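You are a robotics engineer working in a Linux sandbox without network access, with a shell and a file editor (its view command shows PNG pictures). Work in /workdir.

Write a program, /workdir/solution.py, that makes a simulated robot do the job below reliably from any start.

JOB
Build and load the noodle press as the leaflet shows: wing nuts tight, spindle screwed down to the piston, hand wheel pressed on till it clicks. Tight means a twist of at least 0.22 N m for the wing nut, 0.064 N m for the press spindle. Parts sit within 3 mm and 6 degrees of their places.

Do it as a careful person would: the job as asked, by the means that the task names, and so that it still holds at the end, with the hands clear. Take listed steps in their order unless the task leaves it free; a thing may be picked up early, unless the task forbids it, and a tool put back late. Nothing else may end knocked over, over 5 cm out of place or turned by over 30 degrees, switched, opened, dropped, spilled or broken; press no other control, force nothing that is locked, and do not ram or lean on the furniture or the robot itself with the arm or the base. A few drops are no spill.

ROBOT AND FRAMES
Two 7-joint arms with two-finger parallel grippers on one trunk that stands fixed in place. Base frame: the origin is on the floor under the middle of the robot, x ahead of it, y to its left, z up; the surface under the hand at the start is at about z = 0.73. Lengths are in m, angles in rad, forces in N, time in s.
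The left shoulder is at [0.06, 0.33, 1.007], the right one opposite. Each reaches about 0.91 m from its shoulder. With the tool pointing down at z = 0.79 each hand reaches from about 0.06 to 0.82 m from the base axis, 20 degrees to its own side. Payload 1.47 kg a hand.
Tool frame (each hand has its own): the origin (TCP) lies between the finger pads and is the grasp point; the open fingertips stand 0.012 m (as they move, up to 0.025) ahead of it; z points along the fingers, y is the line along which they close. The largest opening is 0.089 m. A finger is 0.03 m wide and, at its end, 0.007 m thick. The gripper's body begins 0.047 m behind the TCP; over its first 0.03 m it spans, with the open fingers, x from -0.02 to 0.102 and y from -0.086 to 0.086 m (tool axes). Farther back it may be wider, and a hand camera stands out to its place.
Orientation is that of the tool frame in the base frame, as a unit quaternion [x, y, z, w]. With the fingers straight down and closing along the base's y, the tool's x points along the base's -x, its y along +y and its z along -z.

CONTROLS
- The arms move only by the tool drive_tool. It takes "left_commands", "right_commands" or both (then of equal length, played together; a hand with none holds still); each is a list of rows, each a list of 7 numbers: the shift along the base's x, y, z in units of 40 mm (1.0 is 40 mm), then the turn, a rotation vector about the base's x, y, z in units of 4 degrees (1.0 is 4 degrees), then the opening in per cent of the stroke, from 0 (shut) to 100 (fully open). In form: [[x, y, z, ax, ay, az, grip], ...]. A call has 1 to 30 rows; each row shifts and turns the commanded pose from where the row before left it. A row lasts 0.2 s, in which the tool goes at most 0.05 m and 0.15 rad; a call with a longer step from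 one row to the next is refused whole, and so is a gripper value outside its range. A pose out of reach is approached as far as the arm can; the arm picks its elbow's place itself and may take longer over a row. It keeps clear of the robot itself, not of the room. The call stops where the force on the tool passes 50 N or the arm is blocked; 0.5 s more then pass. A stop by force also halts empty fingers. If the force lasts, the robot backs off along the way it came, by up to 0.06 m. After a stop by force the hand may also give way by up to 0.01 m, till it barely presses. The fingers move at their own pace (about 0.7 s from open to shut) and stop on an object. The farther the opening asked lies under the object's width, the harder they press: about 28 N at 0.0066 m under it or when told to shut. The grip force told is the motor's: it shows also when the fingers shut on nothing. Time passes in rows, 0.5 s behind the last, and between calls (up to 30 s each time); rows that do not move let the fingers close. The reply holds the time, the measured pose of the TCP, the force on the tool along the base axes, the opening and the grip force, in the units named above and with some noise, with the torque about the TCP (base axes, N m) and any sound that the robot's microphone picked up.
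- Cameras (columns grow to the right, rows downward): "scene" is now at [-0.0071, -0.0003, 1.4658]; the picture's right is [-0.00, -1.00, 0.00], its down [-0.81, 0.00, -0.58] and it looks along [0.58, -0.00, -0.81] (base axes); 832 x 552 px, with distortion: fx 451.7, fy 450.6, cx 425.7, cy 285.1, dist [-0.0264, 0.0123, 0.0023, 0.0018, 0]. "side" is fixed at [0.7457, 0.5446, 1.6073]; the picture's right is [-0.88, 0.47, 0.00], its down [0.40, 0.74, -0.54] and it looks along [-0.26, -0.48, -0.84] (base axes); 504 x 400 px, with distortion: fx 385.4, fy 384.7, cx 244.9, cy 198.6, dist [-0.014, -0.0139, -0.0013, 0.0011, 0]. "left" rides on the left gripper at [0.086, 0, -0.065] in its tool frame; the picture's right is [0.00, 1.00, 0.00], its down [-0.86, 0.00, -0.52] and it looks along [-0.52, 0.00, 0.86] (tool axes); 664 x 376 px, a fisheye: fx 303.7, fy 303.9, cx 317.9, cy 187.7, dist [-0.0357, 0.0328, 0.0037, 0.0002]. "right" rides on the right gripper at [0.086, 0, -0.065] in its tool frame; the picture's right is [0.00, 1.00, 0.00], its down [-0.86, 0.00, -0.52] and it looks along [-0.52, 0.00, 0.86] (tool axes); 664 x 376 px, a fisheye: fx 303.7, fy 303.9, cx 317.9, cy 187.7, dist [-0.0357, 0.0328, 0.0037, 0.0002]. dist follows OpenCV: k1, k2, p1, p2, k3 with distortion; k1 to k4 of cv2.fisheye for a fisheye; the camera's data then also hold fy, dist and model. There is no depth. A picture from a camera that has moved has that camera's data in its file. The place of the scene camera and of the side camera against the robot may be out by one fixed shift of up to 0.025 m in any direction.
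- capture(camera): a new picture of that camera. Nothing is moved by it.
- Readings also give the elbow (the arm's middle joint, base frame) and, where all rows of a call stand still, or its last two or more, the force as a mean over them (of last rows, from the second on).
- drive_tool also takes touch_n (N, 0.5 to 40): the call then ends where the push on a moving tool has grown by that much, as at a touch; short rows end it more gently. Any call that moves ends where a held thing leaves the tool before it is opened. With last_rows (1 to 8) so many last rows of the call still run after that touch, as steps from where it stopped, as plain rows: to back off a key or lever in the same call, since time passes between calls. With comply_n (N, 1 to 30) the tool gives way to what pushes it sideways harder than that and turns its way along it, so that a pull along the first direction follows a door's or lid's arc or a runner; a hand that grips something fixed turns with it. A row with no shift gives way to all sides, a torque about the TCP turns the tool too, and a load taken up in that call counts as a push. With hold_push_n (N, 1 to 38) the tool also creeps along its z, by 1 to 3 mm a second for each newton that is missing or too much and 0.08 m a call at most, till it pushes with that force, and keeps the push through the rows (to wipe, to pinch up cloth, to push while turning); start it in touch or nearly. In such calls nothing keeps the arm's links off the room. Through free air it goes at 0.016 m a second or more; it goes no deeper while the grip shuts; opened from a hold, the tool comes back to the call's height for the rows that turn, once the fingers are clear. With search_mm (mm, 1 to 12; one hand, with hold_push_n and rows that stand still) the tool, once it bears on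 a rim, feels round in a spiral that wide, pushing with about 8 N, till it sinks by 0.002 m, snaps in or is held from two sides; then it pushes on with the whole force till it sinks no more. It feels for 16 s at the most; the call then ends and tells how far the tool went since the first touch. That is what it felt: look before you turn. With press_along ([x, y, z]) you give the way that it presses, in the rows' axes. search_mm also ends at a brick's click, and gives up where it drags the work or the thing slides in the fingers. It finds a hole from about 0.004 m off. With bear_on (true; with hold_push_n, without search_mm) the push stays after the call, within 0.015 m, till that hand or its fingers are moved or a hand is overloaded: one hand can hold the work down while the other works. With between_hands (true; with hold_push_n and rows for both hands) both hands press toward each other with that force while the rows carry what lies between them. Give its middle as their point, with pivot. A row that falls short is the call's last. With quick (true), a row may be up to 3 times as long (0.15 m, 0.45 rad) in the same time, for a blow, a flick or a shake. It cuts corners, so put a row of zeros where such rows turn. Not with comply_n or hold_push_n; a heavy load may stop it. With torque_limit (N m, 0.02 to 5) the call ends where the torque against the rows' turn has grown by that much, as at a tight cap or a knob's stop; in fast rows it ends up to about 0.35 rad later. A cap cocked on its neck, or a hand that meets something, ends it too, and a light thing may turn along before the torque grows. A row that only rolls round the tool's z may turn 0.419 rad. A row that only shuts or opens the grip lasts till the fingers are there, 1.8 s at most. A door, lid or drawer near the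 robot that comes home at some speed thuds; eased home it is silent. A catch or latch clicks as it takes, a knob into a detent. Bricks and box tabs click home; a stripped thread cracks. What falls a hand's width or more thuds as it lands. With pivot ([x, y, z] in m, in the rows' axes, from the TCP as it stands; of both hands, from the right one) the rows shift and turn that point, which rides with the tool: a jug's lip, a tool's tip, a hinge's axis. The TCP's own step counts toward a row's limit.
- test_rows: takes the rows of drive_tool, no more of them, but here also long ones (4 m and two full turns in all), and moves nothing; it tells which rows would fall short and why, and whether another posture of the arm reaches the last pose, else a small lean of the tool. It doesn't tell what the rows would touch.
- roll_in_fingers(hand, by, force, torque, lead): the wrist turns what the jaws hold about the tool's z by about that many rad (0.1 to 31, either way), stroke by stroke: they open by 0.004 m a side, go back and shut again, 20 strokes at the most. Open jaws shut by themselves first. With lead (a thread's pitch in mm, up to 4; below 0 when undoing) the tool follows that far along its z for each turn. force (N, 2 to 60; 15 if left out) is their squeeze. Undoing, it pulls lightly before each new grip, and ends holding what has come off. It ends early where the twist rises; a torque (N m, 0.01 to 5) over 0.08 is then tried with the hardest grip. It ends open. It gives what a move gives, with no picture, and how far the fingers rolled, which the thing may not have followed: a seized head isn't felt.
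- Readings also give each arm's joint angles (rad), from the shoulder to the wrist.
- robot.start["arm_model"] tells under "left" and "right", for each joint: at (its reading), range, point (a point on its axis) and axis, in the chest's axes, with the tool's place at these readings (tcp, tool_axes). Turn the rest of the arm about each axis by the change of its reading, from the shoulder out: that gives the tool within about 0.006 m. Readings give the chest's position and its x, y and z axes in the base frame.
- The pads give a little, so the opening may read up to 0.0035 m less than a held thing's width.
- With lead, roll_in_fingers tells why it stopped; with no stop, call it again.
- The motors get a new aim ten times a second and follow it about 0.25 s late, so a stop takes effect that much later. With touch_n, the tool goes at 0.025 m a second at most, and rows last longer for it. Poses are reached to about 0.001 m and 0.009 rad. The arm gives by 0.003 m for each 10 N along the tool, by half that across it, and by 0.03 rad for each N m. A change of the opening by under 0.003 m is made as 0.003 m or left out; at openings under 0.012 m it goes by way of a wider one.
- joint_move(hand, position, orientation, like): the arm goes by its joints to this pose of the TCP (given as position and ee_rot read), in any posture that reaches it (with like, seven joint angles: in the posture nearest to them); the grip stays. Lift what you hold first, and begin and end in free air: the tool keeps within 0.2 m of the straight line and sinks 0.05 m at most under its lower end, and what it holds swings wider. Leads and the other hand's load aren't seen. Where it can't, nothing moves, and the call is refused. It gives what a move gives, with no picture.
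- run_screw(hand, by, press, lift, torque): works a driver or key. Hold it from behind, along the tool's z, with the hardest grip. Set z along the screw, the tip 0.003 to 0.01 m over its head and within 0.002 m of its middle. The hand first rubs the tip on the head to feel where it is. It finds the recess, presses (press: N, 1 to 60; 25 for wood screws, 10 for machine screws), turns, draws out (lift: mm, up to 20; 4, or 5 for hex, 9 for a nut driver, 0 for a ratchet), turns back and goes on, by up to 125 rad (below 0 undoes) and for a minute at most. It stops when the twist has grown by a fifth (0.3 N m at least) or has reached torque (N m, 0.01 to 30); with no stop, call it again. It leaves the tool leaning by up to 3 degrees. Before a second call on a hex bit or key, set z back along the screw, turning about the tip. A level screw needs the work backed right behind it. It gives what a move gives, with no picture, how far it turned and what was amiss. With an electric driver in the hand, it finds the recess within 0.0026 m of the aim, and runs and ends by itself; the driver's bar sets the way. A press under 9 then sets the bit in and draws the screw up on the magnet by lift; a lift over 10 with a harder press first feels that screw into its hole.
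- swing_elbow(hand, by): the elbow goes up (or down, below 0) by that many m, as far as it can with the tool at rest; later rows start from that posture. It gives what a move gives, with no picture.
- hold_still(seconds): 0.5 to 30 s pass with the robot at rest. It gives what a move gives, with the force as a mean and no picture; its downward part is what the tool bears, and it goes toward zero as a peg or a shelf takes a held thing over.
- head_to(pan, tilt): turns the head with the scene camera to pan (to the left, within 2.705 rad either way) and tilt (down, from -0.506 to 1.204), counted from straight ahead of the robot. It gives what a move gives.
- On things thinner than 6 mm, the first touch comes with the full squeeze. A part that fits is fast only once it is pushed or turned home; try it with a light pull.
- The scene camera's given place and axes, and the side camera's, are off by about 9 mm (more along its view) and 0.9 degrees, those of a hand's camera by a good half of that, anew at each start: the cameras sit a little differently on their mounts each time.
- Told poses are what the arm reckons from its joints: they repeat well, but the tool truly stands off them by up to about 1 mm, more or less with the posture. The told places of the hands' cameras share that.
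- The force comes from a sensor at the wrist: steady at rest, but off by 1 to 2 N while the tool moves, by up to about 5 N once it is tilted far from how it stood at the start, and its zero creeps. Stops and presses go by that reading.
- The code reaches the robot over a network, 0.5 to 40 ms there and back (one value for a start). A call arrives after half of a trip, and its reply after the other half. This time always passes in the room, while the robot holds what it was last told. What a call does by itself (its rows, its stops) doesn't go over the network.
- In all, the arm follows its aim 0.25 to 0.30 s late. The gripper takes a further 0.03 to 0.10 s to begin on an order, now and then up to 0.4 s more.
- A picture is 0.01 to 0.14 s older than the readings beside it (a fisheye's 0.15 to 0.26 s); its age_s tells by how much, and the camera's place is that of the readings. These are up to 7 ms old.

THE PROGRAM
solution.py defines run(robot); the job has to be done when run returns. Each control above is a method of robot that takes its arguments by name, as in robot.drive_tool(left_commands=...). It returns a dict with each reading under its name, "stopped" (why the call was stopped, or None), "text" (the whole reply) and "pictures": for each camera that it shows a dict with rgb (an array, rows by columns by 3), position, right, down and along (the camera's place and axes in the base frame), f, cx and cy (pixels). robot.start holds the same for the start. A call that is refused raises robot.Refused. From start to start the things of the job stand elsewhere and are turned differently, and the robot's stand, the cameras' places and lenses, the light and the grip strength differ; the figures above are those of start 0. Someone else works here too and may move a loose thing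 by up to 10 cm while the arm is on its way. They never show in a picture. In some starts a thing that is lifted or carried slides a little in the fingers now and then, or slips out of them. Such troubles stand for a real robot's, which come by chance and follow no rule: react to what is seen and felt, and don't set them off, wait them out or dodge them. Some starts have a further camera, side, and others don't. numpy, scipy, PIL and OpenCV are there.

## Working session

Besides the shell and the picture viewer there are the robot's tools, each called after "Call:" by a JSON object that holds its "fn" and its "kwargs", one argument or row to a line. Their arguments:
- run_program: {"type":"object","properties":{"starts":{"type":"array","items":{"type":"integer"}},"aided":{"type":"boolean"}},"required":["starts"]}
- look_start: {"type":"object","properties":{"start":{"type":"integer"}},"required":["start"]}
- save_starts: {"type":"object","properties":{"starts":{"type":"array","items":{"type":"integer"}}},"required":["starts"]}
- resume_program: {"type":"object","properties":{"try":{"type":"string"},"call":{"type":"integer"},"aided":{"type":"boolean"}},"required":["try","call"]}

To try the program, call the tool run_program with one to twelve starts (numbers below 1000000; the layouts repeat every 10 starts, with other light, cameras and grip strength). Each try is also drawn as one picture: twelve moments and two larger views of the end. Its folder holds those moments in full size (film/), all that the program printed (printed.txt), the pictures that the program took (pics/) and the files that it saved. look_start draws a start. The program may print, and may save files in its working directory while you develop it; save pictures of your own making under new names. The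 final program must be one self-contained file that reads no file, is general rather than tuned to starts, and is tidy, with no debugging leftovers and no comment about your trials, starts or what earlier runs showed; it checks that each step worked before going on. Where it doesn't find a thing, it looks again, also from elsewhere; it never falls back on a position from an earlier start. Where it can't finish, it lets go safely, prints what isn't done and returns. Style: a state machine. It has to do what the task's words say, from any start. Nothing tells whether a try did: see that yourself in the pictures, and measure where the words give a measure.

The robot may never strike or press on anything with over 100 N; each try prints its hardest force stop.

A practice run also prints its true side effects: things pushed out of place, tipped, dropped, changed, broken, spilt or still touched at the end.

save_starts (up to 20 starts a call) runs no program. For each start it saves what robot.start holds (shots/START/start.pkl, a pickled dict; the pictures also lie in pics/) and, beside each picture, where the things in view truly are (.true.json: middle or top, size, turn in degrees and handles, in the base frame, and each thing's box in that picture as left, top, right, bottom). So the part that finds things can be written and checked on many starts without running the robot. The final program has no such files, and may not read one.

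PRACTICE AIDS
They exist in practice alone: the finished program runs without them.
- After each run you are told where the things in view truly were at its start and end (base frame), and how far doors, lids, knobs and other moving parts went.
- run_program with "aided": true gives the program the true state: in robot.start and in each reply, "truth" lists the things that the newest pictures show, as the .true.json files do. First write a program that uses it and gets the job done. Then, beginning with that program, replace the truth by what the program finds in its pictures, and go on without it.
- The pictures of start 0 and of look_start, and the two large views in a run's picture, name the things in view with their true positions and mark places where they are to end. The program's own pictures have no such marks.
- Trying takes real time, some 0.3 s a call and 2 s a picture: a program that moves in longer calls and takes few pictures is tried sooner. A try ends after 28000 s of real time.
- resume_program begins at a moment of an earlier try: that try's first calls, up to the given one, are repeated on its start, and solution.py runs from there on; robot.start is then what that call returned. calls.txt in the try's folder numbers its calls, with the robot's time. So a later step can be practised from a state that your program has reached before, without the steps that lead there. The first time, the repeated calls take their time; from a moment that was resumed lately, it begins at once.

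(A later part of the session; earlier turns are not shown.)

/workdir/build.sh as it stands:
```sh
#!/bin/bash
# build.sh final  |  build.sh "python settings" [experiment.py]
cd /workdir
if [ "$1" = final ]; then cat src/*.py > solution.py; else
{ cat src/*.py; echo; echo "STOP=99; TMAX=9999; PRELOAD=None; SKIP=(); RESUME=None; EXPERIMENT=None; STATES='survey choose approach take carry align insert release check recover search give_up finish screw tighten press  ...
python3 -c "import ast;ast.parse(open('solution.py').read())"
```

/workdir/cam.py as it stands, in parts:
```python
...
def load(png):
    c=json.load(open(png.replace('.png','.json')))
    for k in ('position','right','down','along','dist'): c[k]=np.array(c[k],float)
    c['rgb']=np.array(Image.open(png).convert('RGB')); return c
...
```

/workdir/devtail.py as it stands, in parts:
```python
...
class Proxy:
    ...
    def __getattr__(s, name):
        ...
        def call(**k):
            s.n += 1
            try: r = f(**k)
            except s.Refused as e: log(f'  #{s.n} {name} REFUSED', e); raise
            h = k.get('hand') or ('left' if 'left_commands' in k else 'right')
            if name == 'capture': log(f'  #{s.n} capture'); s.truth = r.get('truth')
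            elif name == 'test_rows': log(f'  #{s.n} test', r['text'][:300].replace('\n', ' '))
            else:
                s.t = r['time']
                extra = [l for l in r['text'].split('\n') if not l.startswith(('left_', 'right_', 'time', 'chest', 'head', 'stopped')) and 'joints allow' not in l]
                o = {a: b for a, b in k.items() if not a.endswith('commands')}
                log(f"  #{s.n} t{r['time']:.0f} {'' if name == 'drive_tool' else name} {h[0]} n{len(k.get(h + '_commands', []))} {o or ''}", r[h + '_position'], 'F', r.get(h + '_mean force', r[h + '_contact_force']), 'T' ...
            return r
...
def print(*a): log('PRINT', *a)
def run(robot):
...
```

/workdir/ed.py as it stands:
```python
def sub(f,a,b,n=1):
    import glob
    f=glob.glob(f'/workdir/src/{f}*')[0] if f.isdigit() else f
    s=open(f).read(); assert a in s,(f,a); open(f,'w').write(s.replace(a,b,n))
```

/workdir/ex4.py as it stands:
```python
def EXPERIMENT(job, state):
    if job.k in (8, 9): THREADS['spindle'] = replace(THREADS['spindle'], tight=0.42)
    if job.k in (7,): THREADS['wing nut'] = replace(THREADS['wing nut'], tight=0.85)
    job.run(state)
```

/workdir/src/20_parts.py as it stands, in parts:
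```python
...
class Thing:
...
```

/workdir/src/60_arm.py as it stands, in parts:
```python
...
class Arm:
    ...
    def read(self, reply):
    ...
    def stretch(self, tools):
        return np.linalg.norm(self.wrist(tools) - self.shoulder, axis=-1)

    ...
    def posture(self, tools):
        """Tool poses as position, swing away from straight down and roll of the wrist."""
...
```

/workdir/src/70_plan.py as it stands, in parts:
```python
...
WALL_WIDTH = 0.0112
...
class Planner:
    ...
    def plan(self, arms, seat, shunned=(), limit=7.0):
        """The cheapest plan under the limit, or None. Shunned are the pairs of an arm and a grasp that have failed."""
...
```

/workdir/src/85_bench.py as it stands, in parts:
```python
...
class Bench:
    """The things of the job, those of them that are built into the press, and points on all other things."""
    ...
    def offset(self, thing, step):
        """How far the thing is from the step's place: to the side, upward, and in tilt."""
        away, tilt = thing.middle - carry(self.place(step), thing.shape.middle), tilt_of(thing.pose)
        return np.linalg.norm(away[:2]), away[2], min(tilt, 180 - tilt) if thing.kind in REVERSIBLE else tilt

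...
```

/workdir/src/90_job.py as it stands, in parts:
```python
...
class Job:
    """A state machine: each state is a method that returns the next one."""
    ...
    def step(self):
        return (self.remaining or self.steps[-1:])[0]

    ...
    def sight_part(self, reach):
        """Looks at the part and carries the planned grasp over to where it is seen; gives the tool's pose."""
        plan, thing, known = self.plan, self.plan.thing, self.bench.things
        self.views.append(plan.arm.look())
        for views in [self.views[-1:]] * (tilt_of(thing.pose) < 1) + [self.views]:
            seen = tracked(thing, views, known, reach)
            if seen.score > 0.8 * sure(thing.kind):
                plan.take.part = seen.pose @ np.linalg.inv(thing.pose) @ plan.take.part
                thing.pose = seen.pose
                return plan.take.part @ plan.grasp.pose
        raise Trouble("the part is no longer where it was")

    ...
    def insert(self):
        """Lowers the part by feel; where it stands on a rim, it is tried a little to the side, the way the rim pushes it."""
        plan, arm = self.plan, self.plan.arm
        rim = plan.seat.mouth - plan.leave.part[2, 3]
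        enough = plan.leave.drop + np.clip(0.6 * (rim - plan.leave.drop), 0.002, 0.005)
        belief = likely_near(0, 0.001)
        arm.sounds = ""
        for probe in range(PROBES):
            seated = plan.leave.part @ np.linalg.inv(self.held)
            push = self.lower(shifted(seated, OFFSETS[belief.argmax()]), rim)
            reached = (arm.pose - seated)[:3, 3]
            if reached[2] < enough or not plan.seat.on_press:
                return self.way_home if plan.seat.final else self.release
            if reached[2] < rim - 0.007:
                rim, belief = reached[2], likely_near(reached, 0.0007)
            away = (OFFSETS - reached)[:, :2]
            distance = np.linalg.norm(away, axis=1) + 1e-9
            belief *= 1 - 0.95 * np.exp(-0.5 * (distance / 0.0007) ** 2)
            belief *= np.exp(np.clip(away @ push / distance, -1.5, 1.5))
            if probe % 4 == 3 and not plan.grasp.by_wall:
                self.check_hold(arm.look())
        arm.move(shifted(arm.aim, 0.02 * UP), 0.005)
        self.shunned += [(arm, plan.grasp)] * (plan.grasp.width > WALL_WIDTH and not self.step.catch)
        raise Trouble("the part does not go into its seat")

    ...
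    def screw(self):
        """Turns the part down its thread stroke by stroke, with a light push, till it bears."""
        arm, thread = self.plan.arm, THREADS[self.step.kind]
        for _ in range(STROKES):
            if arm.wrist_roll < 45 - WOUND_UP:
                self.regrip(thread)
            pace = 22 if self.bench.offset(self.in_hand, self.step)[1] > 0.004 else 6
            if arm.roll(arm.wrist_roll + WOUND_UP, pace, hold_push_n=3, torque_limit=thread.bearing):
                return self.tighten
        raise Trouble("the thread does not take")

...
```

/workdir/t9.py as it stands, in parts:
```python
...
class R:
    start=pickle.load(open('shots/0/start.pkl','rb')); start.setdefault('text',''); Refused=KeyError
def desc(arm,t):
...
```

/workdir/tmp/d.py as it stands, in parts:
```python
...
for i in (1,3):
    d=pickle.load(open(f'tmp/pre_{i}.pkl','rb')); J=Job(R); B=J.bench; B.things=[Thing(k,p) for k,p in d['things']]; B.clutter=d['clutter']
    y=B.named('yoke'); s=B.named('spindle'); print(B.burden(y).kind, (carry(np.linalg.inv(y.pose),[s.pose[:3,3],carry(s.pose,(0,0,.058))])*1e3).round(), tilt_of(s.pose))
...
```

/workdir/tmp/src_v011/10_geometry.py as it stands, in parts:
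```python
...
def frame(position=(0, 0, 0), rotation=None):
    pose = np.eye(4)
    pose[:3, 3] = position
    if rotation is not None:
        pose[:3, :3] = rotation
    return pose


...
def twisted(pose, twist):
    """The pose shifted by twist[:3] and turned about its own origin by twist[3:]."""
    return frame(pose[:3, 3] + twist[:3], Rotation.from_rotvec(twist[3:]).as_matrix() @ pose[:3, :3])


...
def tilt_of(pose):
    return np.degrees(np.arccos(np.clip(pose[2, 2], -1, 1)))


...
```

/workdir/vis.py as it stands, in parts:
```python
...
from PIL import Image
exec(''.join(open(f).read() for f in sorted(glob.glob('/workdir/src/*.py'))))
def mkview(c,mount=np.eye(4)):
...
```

```bash
cd /workdir && cat > mock.py <<'EOF'
# mock.py layouts... : the state machine against a kinematic stand-in (no pictures)
import glob,pickle,sys,time,traceback
exec(''.join(open(f).read() for f in sorted(glob.glob('/workdir/src/*.py'))))
class Fake:
    class Refused(Exception): pass
    def __init__(s):
        s.start=pickle.load(open('shots/0/start.pkl','rb')); s.r=dict(s.start); s.t=0; s.tz=0
        s.p={h:frame(s.r[h+'_position'],Rotation.from_quat(s.r[h+'_ee_rot']).as_matrix()) for h in('left','right')}
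    def drive_tool(s,left_commands=None,right_commands=None,**o):
        h='left' if left_commands else 'right'; rows=left_commands or right_commands; stopped=None; text=''; arm=J.arms[h=='right']
        for r in rows:
            d=np.array(r[:3])*.04; w=np.radians(np.array(r[3:6])*4)
            roll=np.linalg.norm(np.cross(w,s.p[h][:3,2]))<0.01 and np.linalg.norm(d)<0.002
            assert np.linalg.norm(d)<=0.05 and np.linalg.norm(w)<=(0.419 if roll else 0.15),(d,w)
            s.p[h]=twisted(s.p[h],np.r_[d,w]); s.t+=0.2*max(1,np.linalg.norm(d)/0.005 if 'touch_n' in o else 1)
            if arm.stretch(s.p[h])>0.649: print('  STRETCH',J.now,arm.stretch(s.p[h]))
            if 'torque_limit' in o:
                s.p[h][2,3]-=0.003*np.linalg.norm(w)/6.283
                if J.bench.offset(replace(J.plan.thing,pose=s.p[h]@J.held),J.step)[1]<0: stopped='torque'; break
            elif J.now=='tighten' and np.linalg.norm(w)>0: s.tz+=0.05
        if J.now!='tighten': s.tz=0
        if J.now=='press': text='heard: click'; s.p[h][2,3]+=0.011
        s.t+=0.5; w=r[6]*0.00089; f=0
        if J.plan and w<J.plan.grasp.width-0.001: w,f=J.plan.grasp.shut or J.plan.grasp.width,28
        q=list(s.r[h+'_joint angles']); q[2]=0; q[6]=arm.side*arm.posture(s.p[h])[6]
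        if abs(q[6])>3.0: print('  ROLL',J.now,q[6])
        s.r=dict(s.r,**{h+'_position':s.p[h][:3,3].tolist(),h+'_ee_rot':Rotation.from_matrix(s.p[h][:3,:3]).as_quat(),h+'_width':w,h+'_finger_force':f,h+'_torque':[0,0,s.tz],h+'_joint angles':q},stopped=stopped,text=text)
        return s.r
    def joint_move(s,**k): return s.r
class V:
    def __init__(s,arm): s.tool=arm.pose
    def hide(s,t): pass
Arm.look=lambda s:V(s)
def fitted(thing,*a,**k): return replace(thing,score=0.7)
def fit(shape,pose,*a,**k): return pose,0.7
Bench.take_stock=lambda *a:None
for n in 'survey choose approach take carry align insert release check recover search give_up finish screw tighten press loosen divert'.split():
    def w(n=n,f=getattr(Job,n)):
        def g(s): s.now=n; return f(s)
        return g
    setattr(Job,n,w())
Job.survey=lambda s:s.give_up
for i in map(int,sys.argv[1:]):
    t0=time.time(); F=Fake(); J=Job(F); d=pickle.load(open(f'tmp/pre_{i}.pkl','rb')); J.bench.things=[Thing(k,p) for k,p in d['things']]; J.bench.clutter=d['clutter']
    try: J.run(J.choose)
    except Exception: traceback.print_exc()
    print(i,'built',len(J.bench.built),'sim',round(F.t),'cpu',round(time.time()-t0),flush=True)
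EOF
export OMP_NUM_THREADS=1 OPENBLAS_NUM_THREADS=1; timeout 500 python3 mock.py 0 1 > tmp/a.txt 2>&1 & timeout 500 python3 mock.py 5 8 > tmp/b.txt 2>&1; wait; cat tmp/a.txt tmp/b.txt | uniq -c | head -50
```

```text
      1 Traceback (most recent call last):
      1   File "/workdir/mock.py", line 45, in <module>
      1     try: J.run(J.choose)
      1          ~~~~~^^^^^^^^^^
      1   File "<string>", line 1588, in run
      1   File "/workdir/mock.py", line 39, in g
      1     def g(s): s.now=n; return f(s)
      1                               ~^^^
      1   File "<string>", line 1711, in approach
      1   File "<string>", line 1718, in sight_part
      1 TypeError: can't multiply sequence by non-int of type 'numpy.bool'
      1 0 built 0 sim 15 cpu 1
      1 Traceback (most recent call last):
      1   File "/workdir/mock.py", line 45, in <module>
      1     try: J.run(J.choose)
      1          ~~~~~^^^^^^^^^^
      1   File "<string>", line 1588, in run
      1   File "/workdir/mock.py", line 39, in g
      1     def g(s): s.now=n; return f(s)
      1                               ~^^^
      1   File "<string>", line 1711, in approach
      1   File "<string>", line 1718, in sight_part
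      1 TypeError: can't multiply sequence by non-int of type 'numpy.bool'
      1 1 built 0 sim 16 cpu 0
      1 Traceback (most recent call last):
      1   File "/workdir/mock.py", line 45, in <module>
      1     try: J.run(J.choose)
      1          ~~~~~^^^^^^^^^^
      1   File "<string>", line 1588, in run
      1   File "/workdir/mock.py", line 39, in g
      1     def g(s): s.now=n; return f(s)
      1                               ~^^^
      1   File "<string>", line 1711, in approach
      1   File "<string>", line 1718, in sight_part
      1 TypeError: can't multiply sequence by non-int of type 'numpy.bool'
      1 5 built 0 sim 23 cpu 1
      1 Traceback (most recent call last):
      1   File "/workdir/mock.py", line 45, in <module>
      1     try: J.run(J.choose)
      1          ~~~~~^^^^^^^^^^
      1   File "<string>", line 1588, in run
      1   File "/workdir/mock.py", line 39, in g
      1     def g(s): s.now=n; return f(s)
      1                               ~^^^
      1   File "<string>", line 1711, in approach
      1   File "<string>", line 1718, in sight_part
      1 TypeError: can't multiply sequence by non-int of type 'numpy.bool'
      1 8 built 0 sim 17 cpu 0
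```

```bash
cd /workdir && python3 - <<'EOF'
from ed import sub
sub('90','for views in [self.views[-1:]] * (tilt_of(thing.pose) < 1) + [self.views]:','for views in (self.views[-1:], self.views) if tilt_of(thing.pose) < 1 else (self.views,):')
sub('90','''        self.shunned += [(arm, plan.grasp)] * (plan.grasp.width > WALL_WIDTH and not self.step.catch)
''','')
EOF
export OMP_NUM_THREADS=1 OPENBLAS_NUM_THREADS=1; timeout 550 python3 mock.py 0 1 2 > tmp/a.txt 2>&1 & timeout 550 python3 mock.py 5 8 6 > tmp/b.txt 2>&1; wait; cat tmp/a.txt tmp/b.txt | uniq -c | head -40
```

```text
      1 0 built 19 sim 942 cpu 52
      1 1 built 19 sim 955 cpu 58
      1 2 built 19 sim 941 cpu 46
      1 5 built 19 sim 927 cpu 49
      1 8 built 19 sim 991 cpu 57
      1 6 built 19 sim 940 cpu 61
```

```bash
cd /workdir && ./build.sh "PRELOAD=True; TMAX=1900" ex4.py
```

```text
(no output)
```

Call:
{"fn": "run_program", "kwargs": {
  "starts": [0,1,2,3,4,5,6,7,8,9],
  "aided": true
}}

```text
start 0: the program crashed; ended at 0 s after 0 calls; force stops 0; side effects: none; picture: runs/014_start0/film.png
truly, at the start (base frame, m): noodle press base middle [0.456, 0.031, 0.818], turned 1.0 degrees; noodle bowl middle [0.58, 0.177, 0.744], turned -83.0 degrees; bamboo sieve middle [0.555, 0.314, 0.749], turned -61.0 degrees; short pillar middle [0.665, 0.088, 0.755], turned -99.0 degrees; long pillar middle [0.428, 0.248, 0.765], turned -55.0 degrees; short pillar middle [0.765, 0.251, 0.755], turned 142.0 degrees; long pillar middle [0.374, 0.172, 0.765], turned 70.0 degrees; ring yoke middle [0.69, -0.053, 0.736], turned -90.0 degrees; press bridge middle [0.768, -0.02, 0.74], turned -90.0 degrees; brass die middle [0.414, -0.338, 0.742], turned 101.0 degrees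; copper die middle [0.55, -0.33, 0.742], turned 149.0 degrees; black die middle [0.597, -0.16, 0.742], turned 90.0 degrees; red seal middle [0.717, -0.232, 0.756], turned -87.0 degrees; brass barrel middle [0.637, 0.324, 0.755], turned 178.0 degrees; rice dough middle [0.904, 0.259, 0.754], turned -66.0 degrees; wooden piston middle [0.728, 0.381, 0.742], turned 96.0 degrees
truly, at the end (base frame, m): noodle press base middle [0.456, 0.031, 0.818], turned 1.0 degrees; noodle bowl middle [0.58, 0.177, 0.744], turned -83.0 degrees; bamboo sieve middle [0.555, 0.314, 0.749], turned -61.0 degrees; short pillar middle [0.665, 0.088, 0.755], turned -99.0 degrees; long pillar middle [0.428, 0.248, 0.765], turned -55.0 degrees; short pillar middle [0.765, 0.251, 0.755], turned 142.0 degrees; long pillar middle [0.374, 0.172, 0.765], turned 70.0 degrees; ring yoke middle [0.69, -0.053, 0.736], turned -90.0 degrees; press bridge middle [0.768, -0.02, 0.74], turned -90.0 degrees; brass die middle [0.414, -0.338, 0.742], turned 101.0 degrees; copper die middle [0.55, -0.33, 0.742], turned 149.0 degrees; black die middle [0.597, -0.16, 0.742], turned 90.0 degrees; red seal middle [0.717, -0.232, 0.756], turned -87.0 degrees; brass barrel middle [0.637, 0.324, 0.755], turned 178.0 degrees; rice dough middle [0.904, 0.259, 0.754], turned -66.0 degrees; wooden piston middle [0.728, 0.381, 0.742], turned 96.0 degrees
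Traceback (most recent call last):
  File "solution.py", line 2076, in run
    log(os.getcwd())
    ~~~^^^^^^^^^^^^^
  File "solution.py", line 1992, in log
    def log(*a): print(*a, file=LOG)
                 ~~~~~^^^^^^^^^^^^^^
TypeError: print() got an unexpected keyword argument 'file'

start 1: the program crashed; ended at 0 s after 0 calls; force stops 0; side effects: none; picture: runs/014_start1/film.png
truly, at the start (base frame, m): noodle press base middle [0.568, -0.02, 0.818], turned -90.0 degrees; noodle bowl middle [0.55, 0.2, 0.744], turned -111.0 degrees; bamboo sieve middle [0.313, 0.135, 0.749], turned -74.0 degrees; short pillar middle [0.393, 0.23, 0.755], turned -13.0 degrees; long pillar middle [0.783, 0.345, 0.765], turned 30.0 degrees; short pillar middle [0.447, 0.07, 0.755], turned 80.0 degrees; long pillar middle [0.725, 0.325, 0.765], turned -58.0 degrees; ring yoke middle [0.691, -0.045, 0.736], turned 98.0 degrees; press bridge middle [0.768, -0.02, 0.74], turned -90.0 degrees; brass die middle [0.425, -0.048, 0.742], turned -71.0 degrees; copper die middle [0.585, -0.307, 0.742], turned -142.0 degrees; black die middle [0.415, -0.155, 0.742], turned -141.0 degrees; red seal middle [0.713, -0.258, 0.756], turned -75.0 degrees; brass barrel middle [0.694, 0.459, 0.755], turned -30.0 degrees; rice dough middle [0.696, 0.115, 0.754], turned 16.0 degrees; wooden piston middle [0.55, 0.334, 0.742], turned 165.0 degrees
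truly, at the end (base frame, m): noodle press base middle [0.568, -0.02, 0.818], turned -90.0 degrees; noodle bowl middle [0.55, 0.2, 0.744], turned -111.0 degrees; bamboo sieve middle [0.313, 0.135, 0.749], turned -74.0 degrees; short pillar middle [0.393, 0.23, 0.755], turned -13.0 degrees; long pillar middle [0.783, 0.345, 0.765], turned 30.0 degrees; short pillar middle [0.447, 0.07, 0.755], turned 80.0 degrees; long pillar middle [0.725, 0.325, 0.765], turned -58.0 degrees; ring yoke middle [0.691, -0.045, 0.736], turned 98.0 degrees; press bridge middle [0.768, -0.02, 0.74], turned -90.0 degrees; brass die middle [0.425, -0.048, 0.742], turned -71.0 degrees; copper die middle [0.585, -0.307, 0.742], turned -142.0 degrees; black die middle [0.415, -0.155, 0.742], turned -141.0 degrees; red seal middle [0.713, -0.258, 0.756], turned -75.0 degrees; brass barrel middle [0.694, 0.459, 0.755], turned -30.0 degrees; rice dough middle [0.696, 0.115, 0.754], turned 16.0 degrees; wooden piston middle [0.55, 0.334, 0.742], turned 165.0 degrees
Traceback (most recent call last):
  File "solution.py", line 2076, in run
    log(os.getcwd())
    ~~~^^^^^^^^^^^^^
  File "solution.py", line 1992, in log
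    def log(*a): print(*a, file=LOG)
                 ~~~~~^^^^^^^^^^^^^^
TypeError: print() got an unexpected keyword argument 'file'

start 2: the program crashed; ended at 0 s after 0 calls; force stops 0; side effects: none; picture: runs/014_start2/film.png
truly, at the start (base frame, m): noodle press base middle [0.56, -0.063, 0.818], turned -88.0 degrees; noodle bowl middle [0.33, 0.102, 0.744], turned -74.0 degrees; bamboo sieve middle [0.44, 0.366, 0.749], turned -87.0 degrees; short pillar middle [0.584, 0.129, 0.755], turned -59.0 degrees; long pillar middle [0.578, 0.208, 0.765], turned -27.0 degrees; short pillar middle [0.866, 0.302, 0.755], turned 169.0 degrees; long pillar middle [0.489, 0.255, 0.765], turned -165.0 degrees; ring yoke middle [0.689, -0.014, 0.736], turned -88.0 degrees; press bridge middle [0.761, 0.036, 0.74], turned -93.0 degrees; brass die middle [0.413, -0.098, 0.742], turned -148.0 degrees; copper die middle [0.485, -0.362, 0.742], turned -24.0 degrees; black die middle [0.564, -0.278, 0.742], turned 16.0 degrees; red seal middle [0.721, -0.245, 0.756], turned -90.0 degrees; brass barrel middle [0.585, 0.325, 0.755], turned -7.0 degrees; rice dough middle [0.627, 0.385, 0.754], turned 40.0 degrees; wooden piston middle [0.737, 0.341, 0.742], turned -125.0 degrees
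truly, at the end (base frame, m): noodle press base middle [0.56, -0.063, 0.818], turned -88.0 degrees; noodle bowl middle [0.33, 0.102, 0.744], turned -74.0 degrees; bamboo sieve middle [0.44, 0.366, 0.749], turned -87.0 degrees; short pillar middle [0.584, 0.129, 0.755], turned -59.0 degrees; long pillar middle [0.578, 0.208, 0.765], turned -27.0 degrees; short pillar middle [0.866, 0.302, 0.755], turned 169.0 degrees; long pillar middle [0.489, 0.255, 0.765], turned -165.0 degrees; ring yoke middle [0.689, -0.014, 0.736], turned -88.0 degrees; press bridge middle [0.761, 0.036, 0.74], turned -93.0 degrees; brass die middle [0.413, -0.098, 0.742], turned -148.0 degrees; copper die middle [0.485, -0.362, 0.742], turned -24.0 degrees; black die middle [0.564, -0.278, 0.742], turned 16.0 degrees; red seal middle [0.721, -0.245, 0.756], turned -90.0 degrees; brass barrel middle [0.585, 0.325, 0.755], turned -7.0 degrees; rice dough middle [0.627, 0.385, 0.754], turned 40.0 degrees; wooden piston middle [0.737, 0.341, 0.742], turned -125.0 degrees
Traceback (most recent call last):
  File "solution.py", line 2076, in run
    log(os.getcwd())
    ~~~^^^^^^^^^^^^^
  File "solution.py", line 1992, in log
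    def log(*a): print(*a, file=LOG)
                 ~~~~~^^^^^^^^^^^^^^
TypeError: print() got an unexpected keyword argument 'file'

start 3: the program crashed; ended at 0 s after 0 calls; force stops 0; side effects: none; picture: runs/014_start3/film.png
truly, at the start (base frame, m): noodle press base middle [0.461, 0.093, 0.818], turned 10.0 degrees; noodle bowl middle [0.414, 0.28, 0.744], turned 59.0 degrees; bamboo sieve middle [0.536, 0.267, 0.749], turned -99.0 degrees; short pillar middle [0.744, 0.477, 0.755], turned 32.0 degrees; long pillar middle [0.83, 0.326, 0.765], turned 124.0 degrees; short pillar middle [0.599, 0.312, 0.755], turned 179.0 degrees; long pillar middle [0.78, 0.364, 0.765], turned -146.0 degrees; ring yoke middle [0.7, -0.008, 0.736], turned -90.0 degrees; press bridge middle [0.768, 0.03, 0.74], turned -90.0 degrees; brass die middle [0.59, -0.067, 0.742], turned 89.0 degrees; copper die middle [0.294, -0.195, 0.742], turned -22.0 degrees; black die middle [0.501, -0.066, 0.742], turned 150.0 degrees; red seal middle [0.718, -0.22, 0.756], turned -87.0 degrees; brass barrel middle [0.651, 0.238, 0.755], turned 66.0 degrees; rice dough middle [0.568, 0.441, 0.754], turned 123.0 degrees; wooden piston middle [0.656, 0.338, 0.742], turned 168.0 degrees
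truly, at the end (base frame, m): noodle press base middle [0.461, 0.093, 0.818], turned 10.0 degrees; noodle bowl middle [0.414, 0.28, 0.744], turned 59.0 degrees; bamboo sieve middle [0.536, 0.267, 0.749], turned -99.0 degrees; short pillar middle [0.744, 0.477, 0.755], turned 32.0 degrees; long pillar middle [0.83, 0.326, 0.765], turned 124.0 degrees; short pillar middle [0.599, 0.312, 0.755], turned 179.0 degrees; long pillar middle [0.78, 0.364, 0.765], turned -146.0 degrees; ring yoke middle [0.7, -0.008, 0.736], turned -90.0 degrees; press bridge middle [0.768, 0.03, 0.74], turned -90.0 degrees; brass die middle [0.59, -0.067, 0.742], turned 89.0 degrees; copper die middle [0.294, -0.195, 0.742], turned -22.0 degrees; black die middle [0.501, -0.066, 0.742], turned 150.0 degrees; red seal middle [0.718, -0.22, 0.756], turned -87.0 degrees; brass barrel middle [0.651, 0.238, 0.755], turned 66.0 degrees; rice dough middle [0.568, 0.441, 0.754], turned 123.0 degrees; wooden piston middle [0.656, 0.338, 0.742], turned 168.0 degrees
Traceback (most recent call last):
  File "solution.py", line 2076, in run
    log(os.getcwd())
    ~~~^^^^^^^^^^^^^
  File "solution.py", line 1992, in log
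    def log(*a): print(*a, file=LOG)
                 ~~~~~^^^^^^^^^^^^^^
TypeError: print() got an unexpected keyword argument 'file'

start 4: the program crashed; ended at 0 s after 0 calls; force stops 0; side effects: none; picture: runs/014_start4/film.png
truly, at the start (base frame, m): noodle press base middle [0.463, -0.094, 0.818], turned 178.0 degrees; noodle bowl middle [0.393, 0.25, 0.744], turned 4.0 degrees; bamboo sieve middle [0.59, 0.108, 0.749], turned 97.0 degrees; short pillar middle [0.516, 0.051, 0.755], turned -52.0 degrees; long pillar middle [0.574, 0.331, 0.765], turned -109.0 degrees; short pillar middle [0.723, 0.434, 0.755], turned 152.0 degrees; long pillar middle [0.601, 0.197, 0.765], turned 33.0 degrees; ring yoke middle [0.684, -0.071, 0.736], turned -89.0 degrees; press bridge middle [0.768, -0.02, 0.74], turned -90.0 degrees; brass die middle [0.525, -0.265, 0.742], turned 3.0 degrees; copper die middle [0.384, -0.306, 0.742], turned 78.0 degrees; black die middle [0.466, -0.387, 0.742], turned -120.0 degrees; red seal middle [0.721, -0.245, 0.756], turned -90.0 degrees; brass barrel middle [0.374, 0.104, 0.755], turned -31.0 degrees; rice dough middle [0.83, 0.276, 0.754], turned -128.0 degrees; wooden piston middle [0.626, 0.339, 0.742], turned -13.0 degrees
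truly, at the end (base frame, m): noodle press base middle [0.463, -0.094, 0.818], turned 178.0 degrees; noodle bowl middle [0.393, 0.25, 0.744], turned 4.0 degrees; bamboo sieve middle [0.59, 0.108, 0.749], turned 97.0 degrees; short pillar middle [0.516, 0.051, 0.755], turned -52.0 degrees; long pillar middle [0.574, 0.331, 0.765], turned -109.0 degrees; short pillar middle [0.723, 0.434, 0.755], turned 152.0 degrees; long pillar middle [0.601, 0.197, 0.765], turned 33.0 degrees; ring yoke middle [0.684, -0.071, 0.736], turned -89.0 degrees; press bridge middle [0.768, -0.02, 0.74], turned -90.0 degrees; brass die middle [0.525, -0.265, 0.742], turned 3.0 degrees; copper die middle [0.384, -0.306, 0.742], turned 78.0 degrees; black die middle [0.466, -0.387, 0.742], turned -120.0 degrees; red seal middle [0.721, -0.245, 0.756], turned -90.0 degrees; brass barrel middle [0.374, 0.104, 0.755], turned -31.0 degrees; rice dough middle [0.83, 0.276, 0.754], turned -128.0 degrees; wooden piston middle [0.626, 0.339, 0.742], turned -13.0 degrees
Traceback (most recent call last):
  File "solution.py", line 2076, in run
    log(os.getcwd())
    ~~~^^^^^^^^^^^^^
  File "solution.py", line 1992, in log
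    def log(*a): print(*a, file=LOG)
                 ~~~~~^^^^^^^^^^^^^^
TypeError: print() got an unexpected keyword argument 'file'

start 5: the program crashed; ended at 0 s after 0 calls; force stops 0; side effects: none; picture: runs/014_start5/film.png
truly, at the start (base frame, m): noodle press base middle [0.438, -0.114, 0.818], turned -6.0 degrees; noodle bowl middle [0.376, 0.27, 0.744], turned -34.0 degrees; bamboo sieve middle [0.516, 0.209, 0.749], turned -165.0 degrees; short pillar middle [0.557, -0.005, 0.755], turned -72.0 degrees; long pillar middle [0.647, 0.262, 0.765], turned 83.0 degrees; short pillar middle [0.573, 0.139, 0.755], turned 83.0 degrees; long pillar middle [0.619, 0.396, 0.765], turned 165.0 degrees; ring yoke middle [0.688, 0.019, 0.736], turned -90.0 degrees; press bridge middle [0.767, 0.022, 0.74], turned -91.0 degrees; brass die middle [0.531, -0.238, 0.742], turned -93.0 degrees; copper die middle [0.507, -0.314, 0.742], turned -90.0 degrees; black die middle [0.622, -0.178, 0.742], turned -10.0 degrees; red seal middle [0.806, -0.195, 0.756], turned -118.0 degrees; brass barrel middle [0.736, 0.462, 0.755], turned -92.0 degrees; rice dough middle [0.764, 0.221, 0.754], turned -92.0 degrees; wooden piston middle [0.569, 0.3, 0.742], turned -116.0 degrees
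truly, at the end (base frame, m): noodle press base middle [0.438, -0.114, 0.818], turned -6.0 degrees; noodle bowl middle [0.376, 0.27, 0.744], turned -34.0 degrees; bamboo sieve middle [0.516, 0.209, 0.749], turned -165.0 degrees; short pillar middle [0.557, -0.005, 0.755], turned -72.0 degrees; long pillar middle [0.647, 0.262, 0.765], turned 83.0 degrees; short pillar middle [0.573, 0.139, 0.755], turned 83.0 degrees; long pillar middle [0.619, 0.396, 0.765], turned 165.0 degrees; ring yoke middle [0.688, 0.019, 0.736], turned -90.0 degrees; press bridge middle [0.767, 0.022, 0.74], turned -91.0 degrees; brass die middle [0.531, -0.238, 0.742], turned -93.0 degrees; copper die middle [0.507, -0.314, 0.742], turned -90.0 degrees; black die middle [0.622, -0.178, 0.742], turned -10.0 degrees; red seal middle [0.806, -0.195, 0.756], turned -118.0 degrees; brass barrel middle [0.736, 0.462, 0.755], turned -92.0 degrees; rice dough middle [0.764, 0.221, 0.754], turned -92.0 degrees; wooden piston middle [0.569, 0.3, 0.742], turned -116.0 degrees
Traceback (most recent call last):
  File "solution.py", line 2076, in run
    log(os.getcwd())
    ~~~^^^^^^^^^^^^^
  File "solution.py", line 1992, in log
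    def log(*a): print(*a, file=LOG)
                 ~~~~~^^^^^^^^^^^^^^
TypeError: print() got an unexpected keyword argument 'file'

start 6: the program crashed; ended at 0 s after 0 calls; force stops 0; side effects: none; picture: runs/014_start6/film.png
truly, at the start (base frame, m): noodle press base middle [0.574, -0.014, 0.818], turned -89.0 degrees; noodle bowl middle [0.543, 0.194, 0.744], turned -99.0 degrees; bamboo sieve middle [0.533, 0.363, 0.749], turned 121.0 degrees; short pillar middle [0.415, 0.07, 0.755], turned -9.0 degrees; long pillar middle [0.805, 0.262, 0.765], turned -155.0 degrees; short pillar middle [0.659, 0.214, 0.755], turned 32.0 degrees; long pillar middle [0.361, 0.121, 0.765], turned 123.0 degrees; ring yoke middle [0.689, -0.029, 0.736], turned -90.0 degrees; press bridge middle [0.768, -0.02, 0.74], turned -90.0 degrees; brass die middle [0.437, -0.353, 0.742], turned 84.0 degrees; copper die middle [0.36, -0.264, 0.742], turned 33.0 degrees; black die middle [0.377, -0.159, 0.742], turned 123.0 degrees; red seal middle [0.732, -0.243, 0.756], turned -101.0 degrees; brass barrel middle [0.634, 0.31, 0.755], turned -114.0 degrees; rice dough middle [0.652, 0.152, 0.754], turned -96.0 degrees; wooden piston middle [0.746, 0.172, 0.742], turned -6.0 degrees
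truly, at the end (base frame, m): noodle press base middle [0.574, -0.014, 0.818], turned -89.0 degrees; noodle bowl middle [0.543, 0.194, 0.744], turned -99.0 degrees; bamboo sieve middle [0.533, 0.363, 0.749], turned 121.0 degrees; short pillar middle [0.415, 0.07, 0.755], turned -9.0 degrees; long pillar middle [0.805, 0.262, 0.765], turned -155.0 degrees; short pillar middle [0.659, 0.214, 0.755], turned 32.0 degrees; long pillar middle [0.361, 0.121, 0.765], turned 123.0 degrees; ring yoke middle [0.689, -0.029, 0.736], turned -90.0 degrees; press bridge middle [0.768, -0.02, 0.74], turned -90.0 degrees; brass die middle [0.437, -0.353, 0.742], turned 84.0 degrees; copper die middle [0.36, -0.264, 0.742], turned 33.0 degrees; black die middle [0.377, -0.159, 0.742], turned 123.0 degrees; red seal middle [0.732, -0.243, 0.756], turned -101.0 degrees; brass barrel middle [0.634, 0.31, 0.755], turned -114.0 degrees; rice dough middle [0.652, 0.152, 0.754], turned -96.0 degrees; wooden piston middle [0.746, 0.172, 0.742], turned -6.0 degrees
Traceback (most recent call last):
  File "solution.py", line 2076, in run
    log(os.getcwd())
    ~~~^^^^^^^^^^^^^
  File "solution.py", line 1992, in log
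    def log(*a): print(*a, file=LOG)
                 ~~~~~^^^^^^^^^^^^^^
TypeError: print() got an unexpected keyword argument 'file'

start 7: the program crashed; ended at 0 s after 0 calls; force stops 0; side effects: none; picture: runs/014_start7/film.png
truly, at the start (base frame, m): noodle press base middle [0.551, 0.048, 0.818], turned -85.0 degrees; noodle bowl middle [0.445, 0.281, 0.744], turned -176.0 degrees; bamboo sieve middle [0.581, 0.412, 0.749], turned 83.0 degrees; short pillar middle [0.677, 0.478, 0.755], turned -28.0 degrees; long pillar middle [0.413, 0.054, 0.765], turned 80.0 degrees; short pillar middle [0.802, 0.317, 0.755], turned -62.0 degrees; long pillar middle [0.511, 0.411, 0.765], turned -160.0 degrees; ring yoke middle [0.688, 0.058, 0.736], turned -91.0 degrees; press bridge middle [0.763, 0.032, 0.74], turned -91.0 degrees; brass die middle [0.518, -0.262, 0.742], turned 90.0 degrees; copper die middle [0.774, -0.369, 0.742], turned -96.0 degrees; black die middle [0.388, -0.11, 0.742], turned -53.0 degrees; red seal middle [0.726, -0.191, 0.756], turned -93.0 degrees; brass barrel middle [0.679, 0.268, 0.755], turned 56.0 degrees; rice dough middle [0.747, 0.267, 0.754], turned 78.0 degrees; wooden piston middle [0.739, 0.43, 0.742], turned 169.0 degrees
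truly, at the end (base frame, m): noodle press base middle [0.551, 0.048, 0.818], turned -85.0 degrees; noodle bowl middle [0.445, 0.281, 0.744], turned -176.0 degrees; bamboo sieve middle [0.581, 0.412, 0.749], turned 83.0 degrees; short pillar middle [0.677, 0.478, 0.755], turned -28.0 degrees; long pillar middle [0.413, 0.054, 0.765], turned 80.0 degrees; short pillar middle [0.802, 0.317, 0.755], turned -62.0 degrees; long pillar middle [0.511, 0.411, 0.765], turned -160.0 degrees; ring yoke middle [0.688, 0.058, 0.736], turned -91.0 degrees; press bridge middle [0.763, 0.032, 0.74], turned -91.0 degrees; brass die middle [0.518, -0.262, 0.742], turned 90.0 degrees; copper die middle [0.774, -0.369, 0.742], turned -96.0 degrees; black die middle [0.388, -0.11, 0.742], turned -53.0 degrees; red seal middle [0.726, -0.191, 0.756], turned -93.0 degrees; brass barrel middle [0.679, 0.268, 0.755], turned 56.0 degrees; rice dough middle [0.747, 0.267, 0.754], turned 78.0 degrees; wooden piston middle [0.739, 0.43, 0.742], turned 169.0 degrees
Traceback (most recent call last):
  File "solution.py", line 2076, in run
    log(os.getcwd())
    ~~~^^^^^^^^^^^^^
  File "solution.py", line 1992, in log
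    def log(*a): print(*a, file=LOG)
                 ~~~~~^^^^^^^^^^^^^^
TypeError: print() got an unexpected keyword argument 'file'

start 8: the program crashed; ended at 0 s after 0 calls; force stops 0; side effects: none; picture: runs/014_start8/film.png
truly, at the start (base frame, m): noodle press base middle [0.519, -0.115, 0.818], turned -90.0 degrees; noodle bowl middle [0.754, 0.315, 0.744], turned -147.0 degrees; bamboo sieve middle [0.607, 0.205, 0.749], turned -129.0 degrees; short pillar middle [0.396, 0.113, 0.755], turned 63.0 degrees; long pillar middle [0.422, -0.017, 0.765], turned -105.0 degrees; short pillar middle [0.73, 0.217, 0.755], turned 41.0 degrees; long pillar middle [0.461, 0.145, 0.765], turned -150.0 degrees; ring yoke middle [0.668, -0.066, 0.736], turned -96.0 degrees; press bridge middle [0.768, -0.12, 0.74], turned -90.0 degrees; brass die middle [0.381, -0.416, 0.742], turned -147.0 degrees; copper die middle [0.624, -0.37, 0.742], turned -111.0 degrees; black die middle [0.38, -0.284, 0.742], turned -61.0 degrees; red seal middle [0.721, -0.345, 0.756], turned -90.0 degrees; brass barrel middle [0.697, 0.141, 0.755], turned -159.0 degrees; rice dough middle [0.575, 0.117, 0.754], turned -26.0 degrees; wooden piston middle [0.333, 0.166, 0.742], turned 52.0 degrees
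truly, at the end (base frame, m): noodle press base middle [0.519, -0.115, 0.818], turned -90.0 degrees; noodle bowl middle [0.754, 0.315, 0.744], turned -147.0 degrees; bamboo sieve middle [0.607, 0.205, 0.749], turned -129.0 degrees; short pillar middle [0.396, 0.113, 0.755], turned 63.0 degrees; long pillar middle [0.422, -0.017, 0.765], turned -105.0 degrees; short pillar middle [0.73, 0.217, 0.755], turned 41.0 degrees; long pillar middle [0.461, 0.145, 0.765], turned -150.0 degrees; ring yoke middle [0.668, -0.066, 0.736], turned -96.0 degrees; press bridge middle [0.768, -0.12, 0.74], turned -90.0 degrees; brass die middle [0.381, -0.416, 0.742], turned -147.0 degrees; copper die middle [0.624, -0.37, 0.742], turned -111.0 degrees; black die middle [0.38, -0.284, 0.742], turned -61.0 degrees; red seal middle [0.721, -0.345, 0.756], turned -90.0 degrees; brass barrel middle [0.697, 0.141, 0.755], turned -159.0 degrees; rice dough middle [0.575, 0.117, 0.754], turned -26.0 degrees; wooden piston middle [0.333, 0.166, 0.742], turned 52.0 degrees
Traceback (most recent call last):
  File "solution.py", line 2076, in run
    log(os.getcwd())
    ~~~^^^^^^^^^^^^^
  File "solution.py", line 1992, in log
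    def log(*a): print(*a, file=LOG)
                 ~~~~~^^^^^^^^^^^^^^
TypeError: print() got an unexpected keyword argument 'file'

start 9: the program crashed; ended at 0 s after 0 calls; force stops 0; side effects: none; picture: runs/014_start9/film.png
truly, at the start (base frame, m): noodle press base middle [0.568, -0.02, 0.818], turned -90.0 degrees; noodle bowl middle [0.378, 0.286, 0.744], turned 107.0 degrees; bamboo sieve middle [0.779, 0.362, 0.749], turned -104.0 degrees; short pillar middle [0.479, 0.203, 0.755], turned -131.0 degrees; long pillar middle [0.509, 0.315, 0.765], turned 85.0 degrees; short pillar middle [0.609, 0.367, 0.755], turned -19.0 degrees; long pillar middle [0.584, 0.217, 0.765], turned 164.0 degrees; ring yoke middle [0.692, -0.029, 0.736], turned -93.0 degrees; press bridge middle [0.763, -0.023, 0.74], turned -88.0 degrees; brass die middle [0.469, -0.237, 0.742], turned -79.0 degrees; copper die middle [0.383, -0.208, 0.742], turned 80.0 degrees; black die middle [0.408, -0.326, 0.742], turned -164.0 degrees; red seal middle [0.732, -0.232, 0.756], turned -84.0 degrees; brass barrel middle [0.61, 0.283, 0.755], turned -163.0 degrees; rice dough middle [0.7, 0.122, 0.754], turned -136.0 degrees; wooden piston middle [0.4, 0.077, 0.742], turned 6.0 degrees
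truly, at the end (base frame, m): noodle press base middle [0.568, -0.02, 0.818], turned -90.0 degrees; noodle bowl middle [0.378, 0.286, 0.744], turned 107.0 degrees; bamboo sieve middle [0.779, 0.362, 0.749], turned -104.0 degrees; short pillar middle [0.479, 0.203, 0.755], turned -131.0 degrees; long pillar middle [0.509, 0.315, 0.765], turned 85.0 degrees; short pillar middle [0.609, 0.367, 0.755], turned -19.0 degrees; long pillar middle [0.584, 0.217, 0.765], turned 164.0 degrees; ring yoke middle [0.692, -0.029, 0.736], turned -93.0 degrees; press bridge middle [0.763, -0.023, 0.74], turned -88.0 degrees; brass die middle [0.469, -0.237, 0.742], turned -79.0 degrees; copper die middle [0.383, -0.208, 0.742], turned 80.0 degrees; black die middle [0.408, -0.326, 0.742], turned -164.0 degrees; red seal middle [0.732, -0.232, 0.756], turned -84.0 degrees; brass barrel middle [0.61, 0.283, 0.755], turned -163.0 degrees; rice dough middle [0.7, 0.122, 0.754], turned -136.0 degrees; wooden piston middle [0.4, 0.077, 0.742], turned 6.0 degrees
Traceback (most recent call last):
  File "solution.py", line 2076, in run
    log(os.getcwd())
    ~~~^^^^^^^^^^^^^
  File "solution.py", line 1992, in log
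    def log(*a): print(*a, file=LOG)
                 ~~~~~^^^^^^^^^^^^^^
TypeError: print() got an unexpected keyword argument 'file'
```

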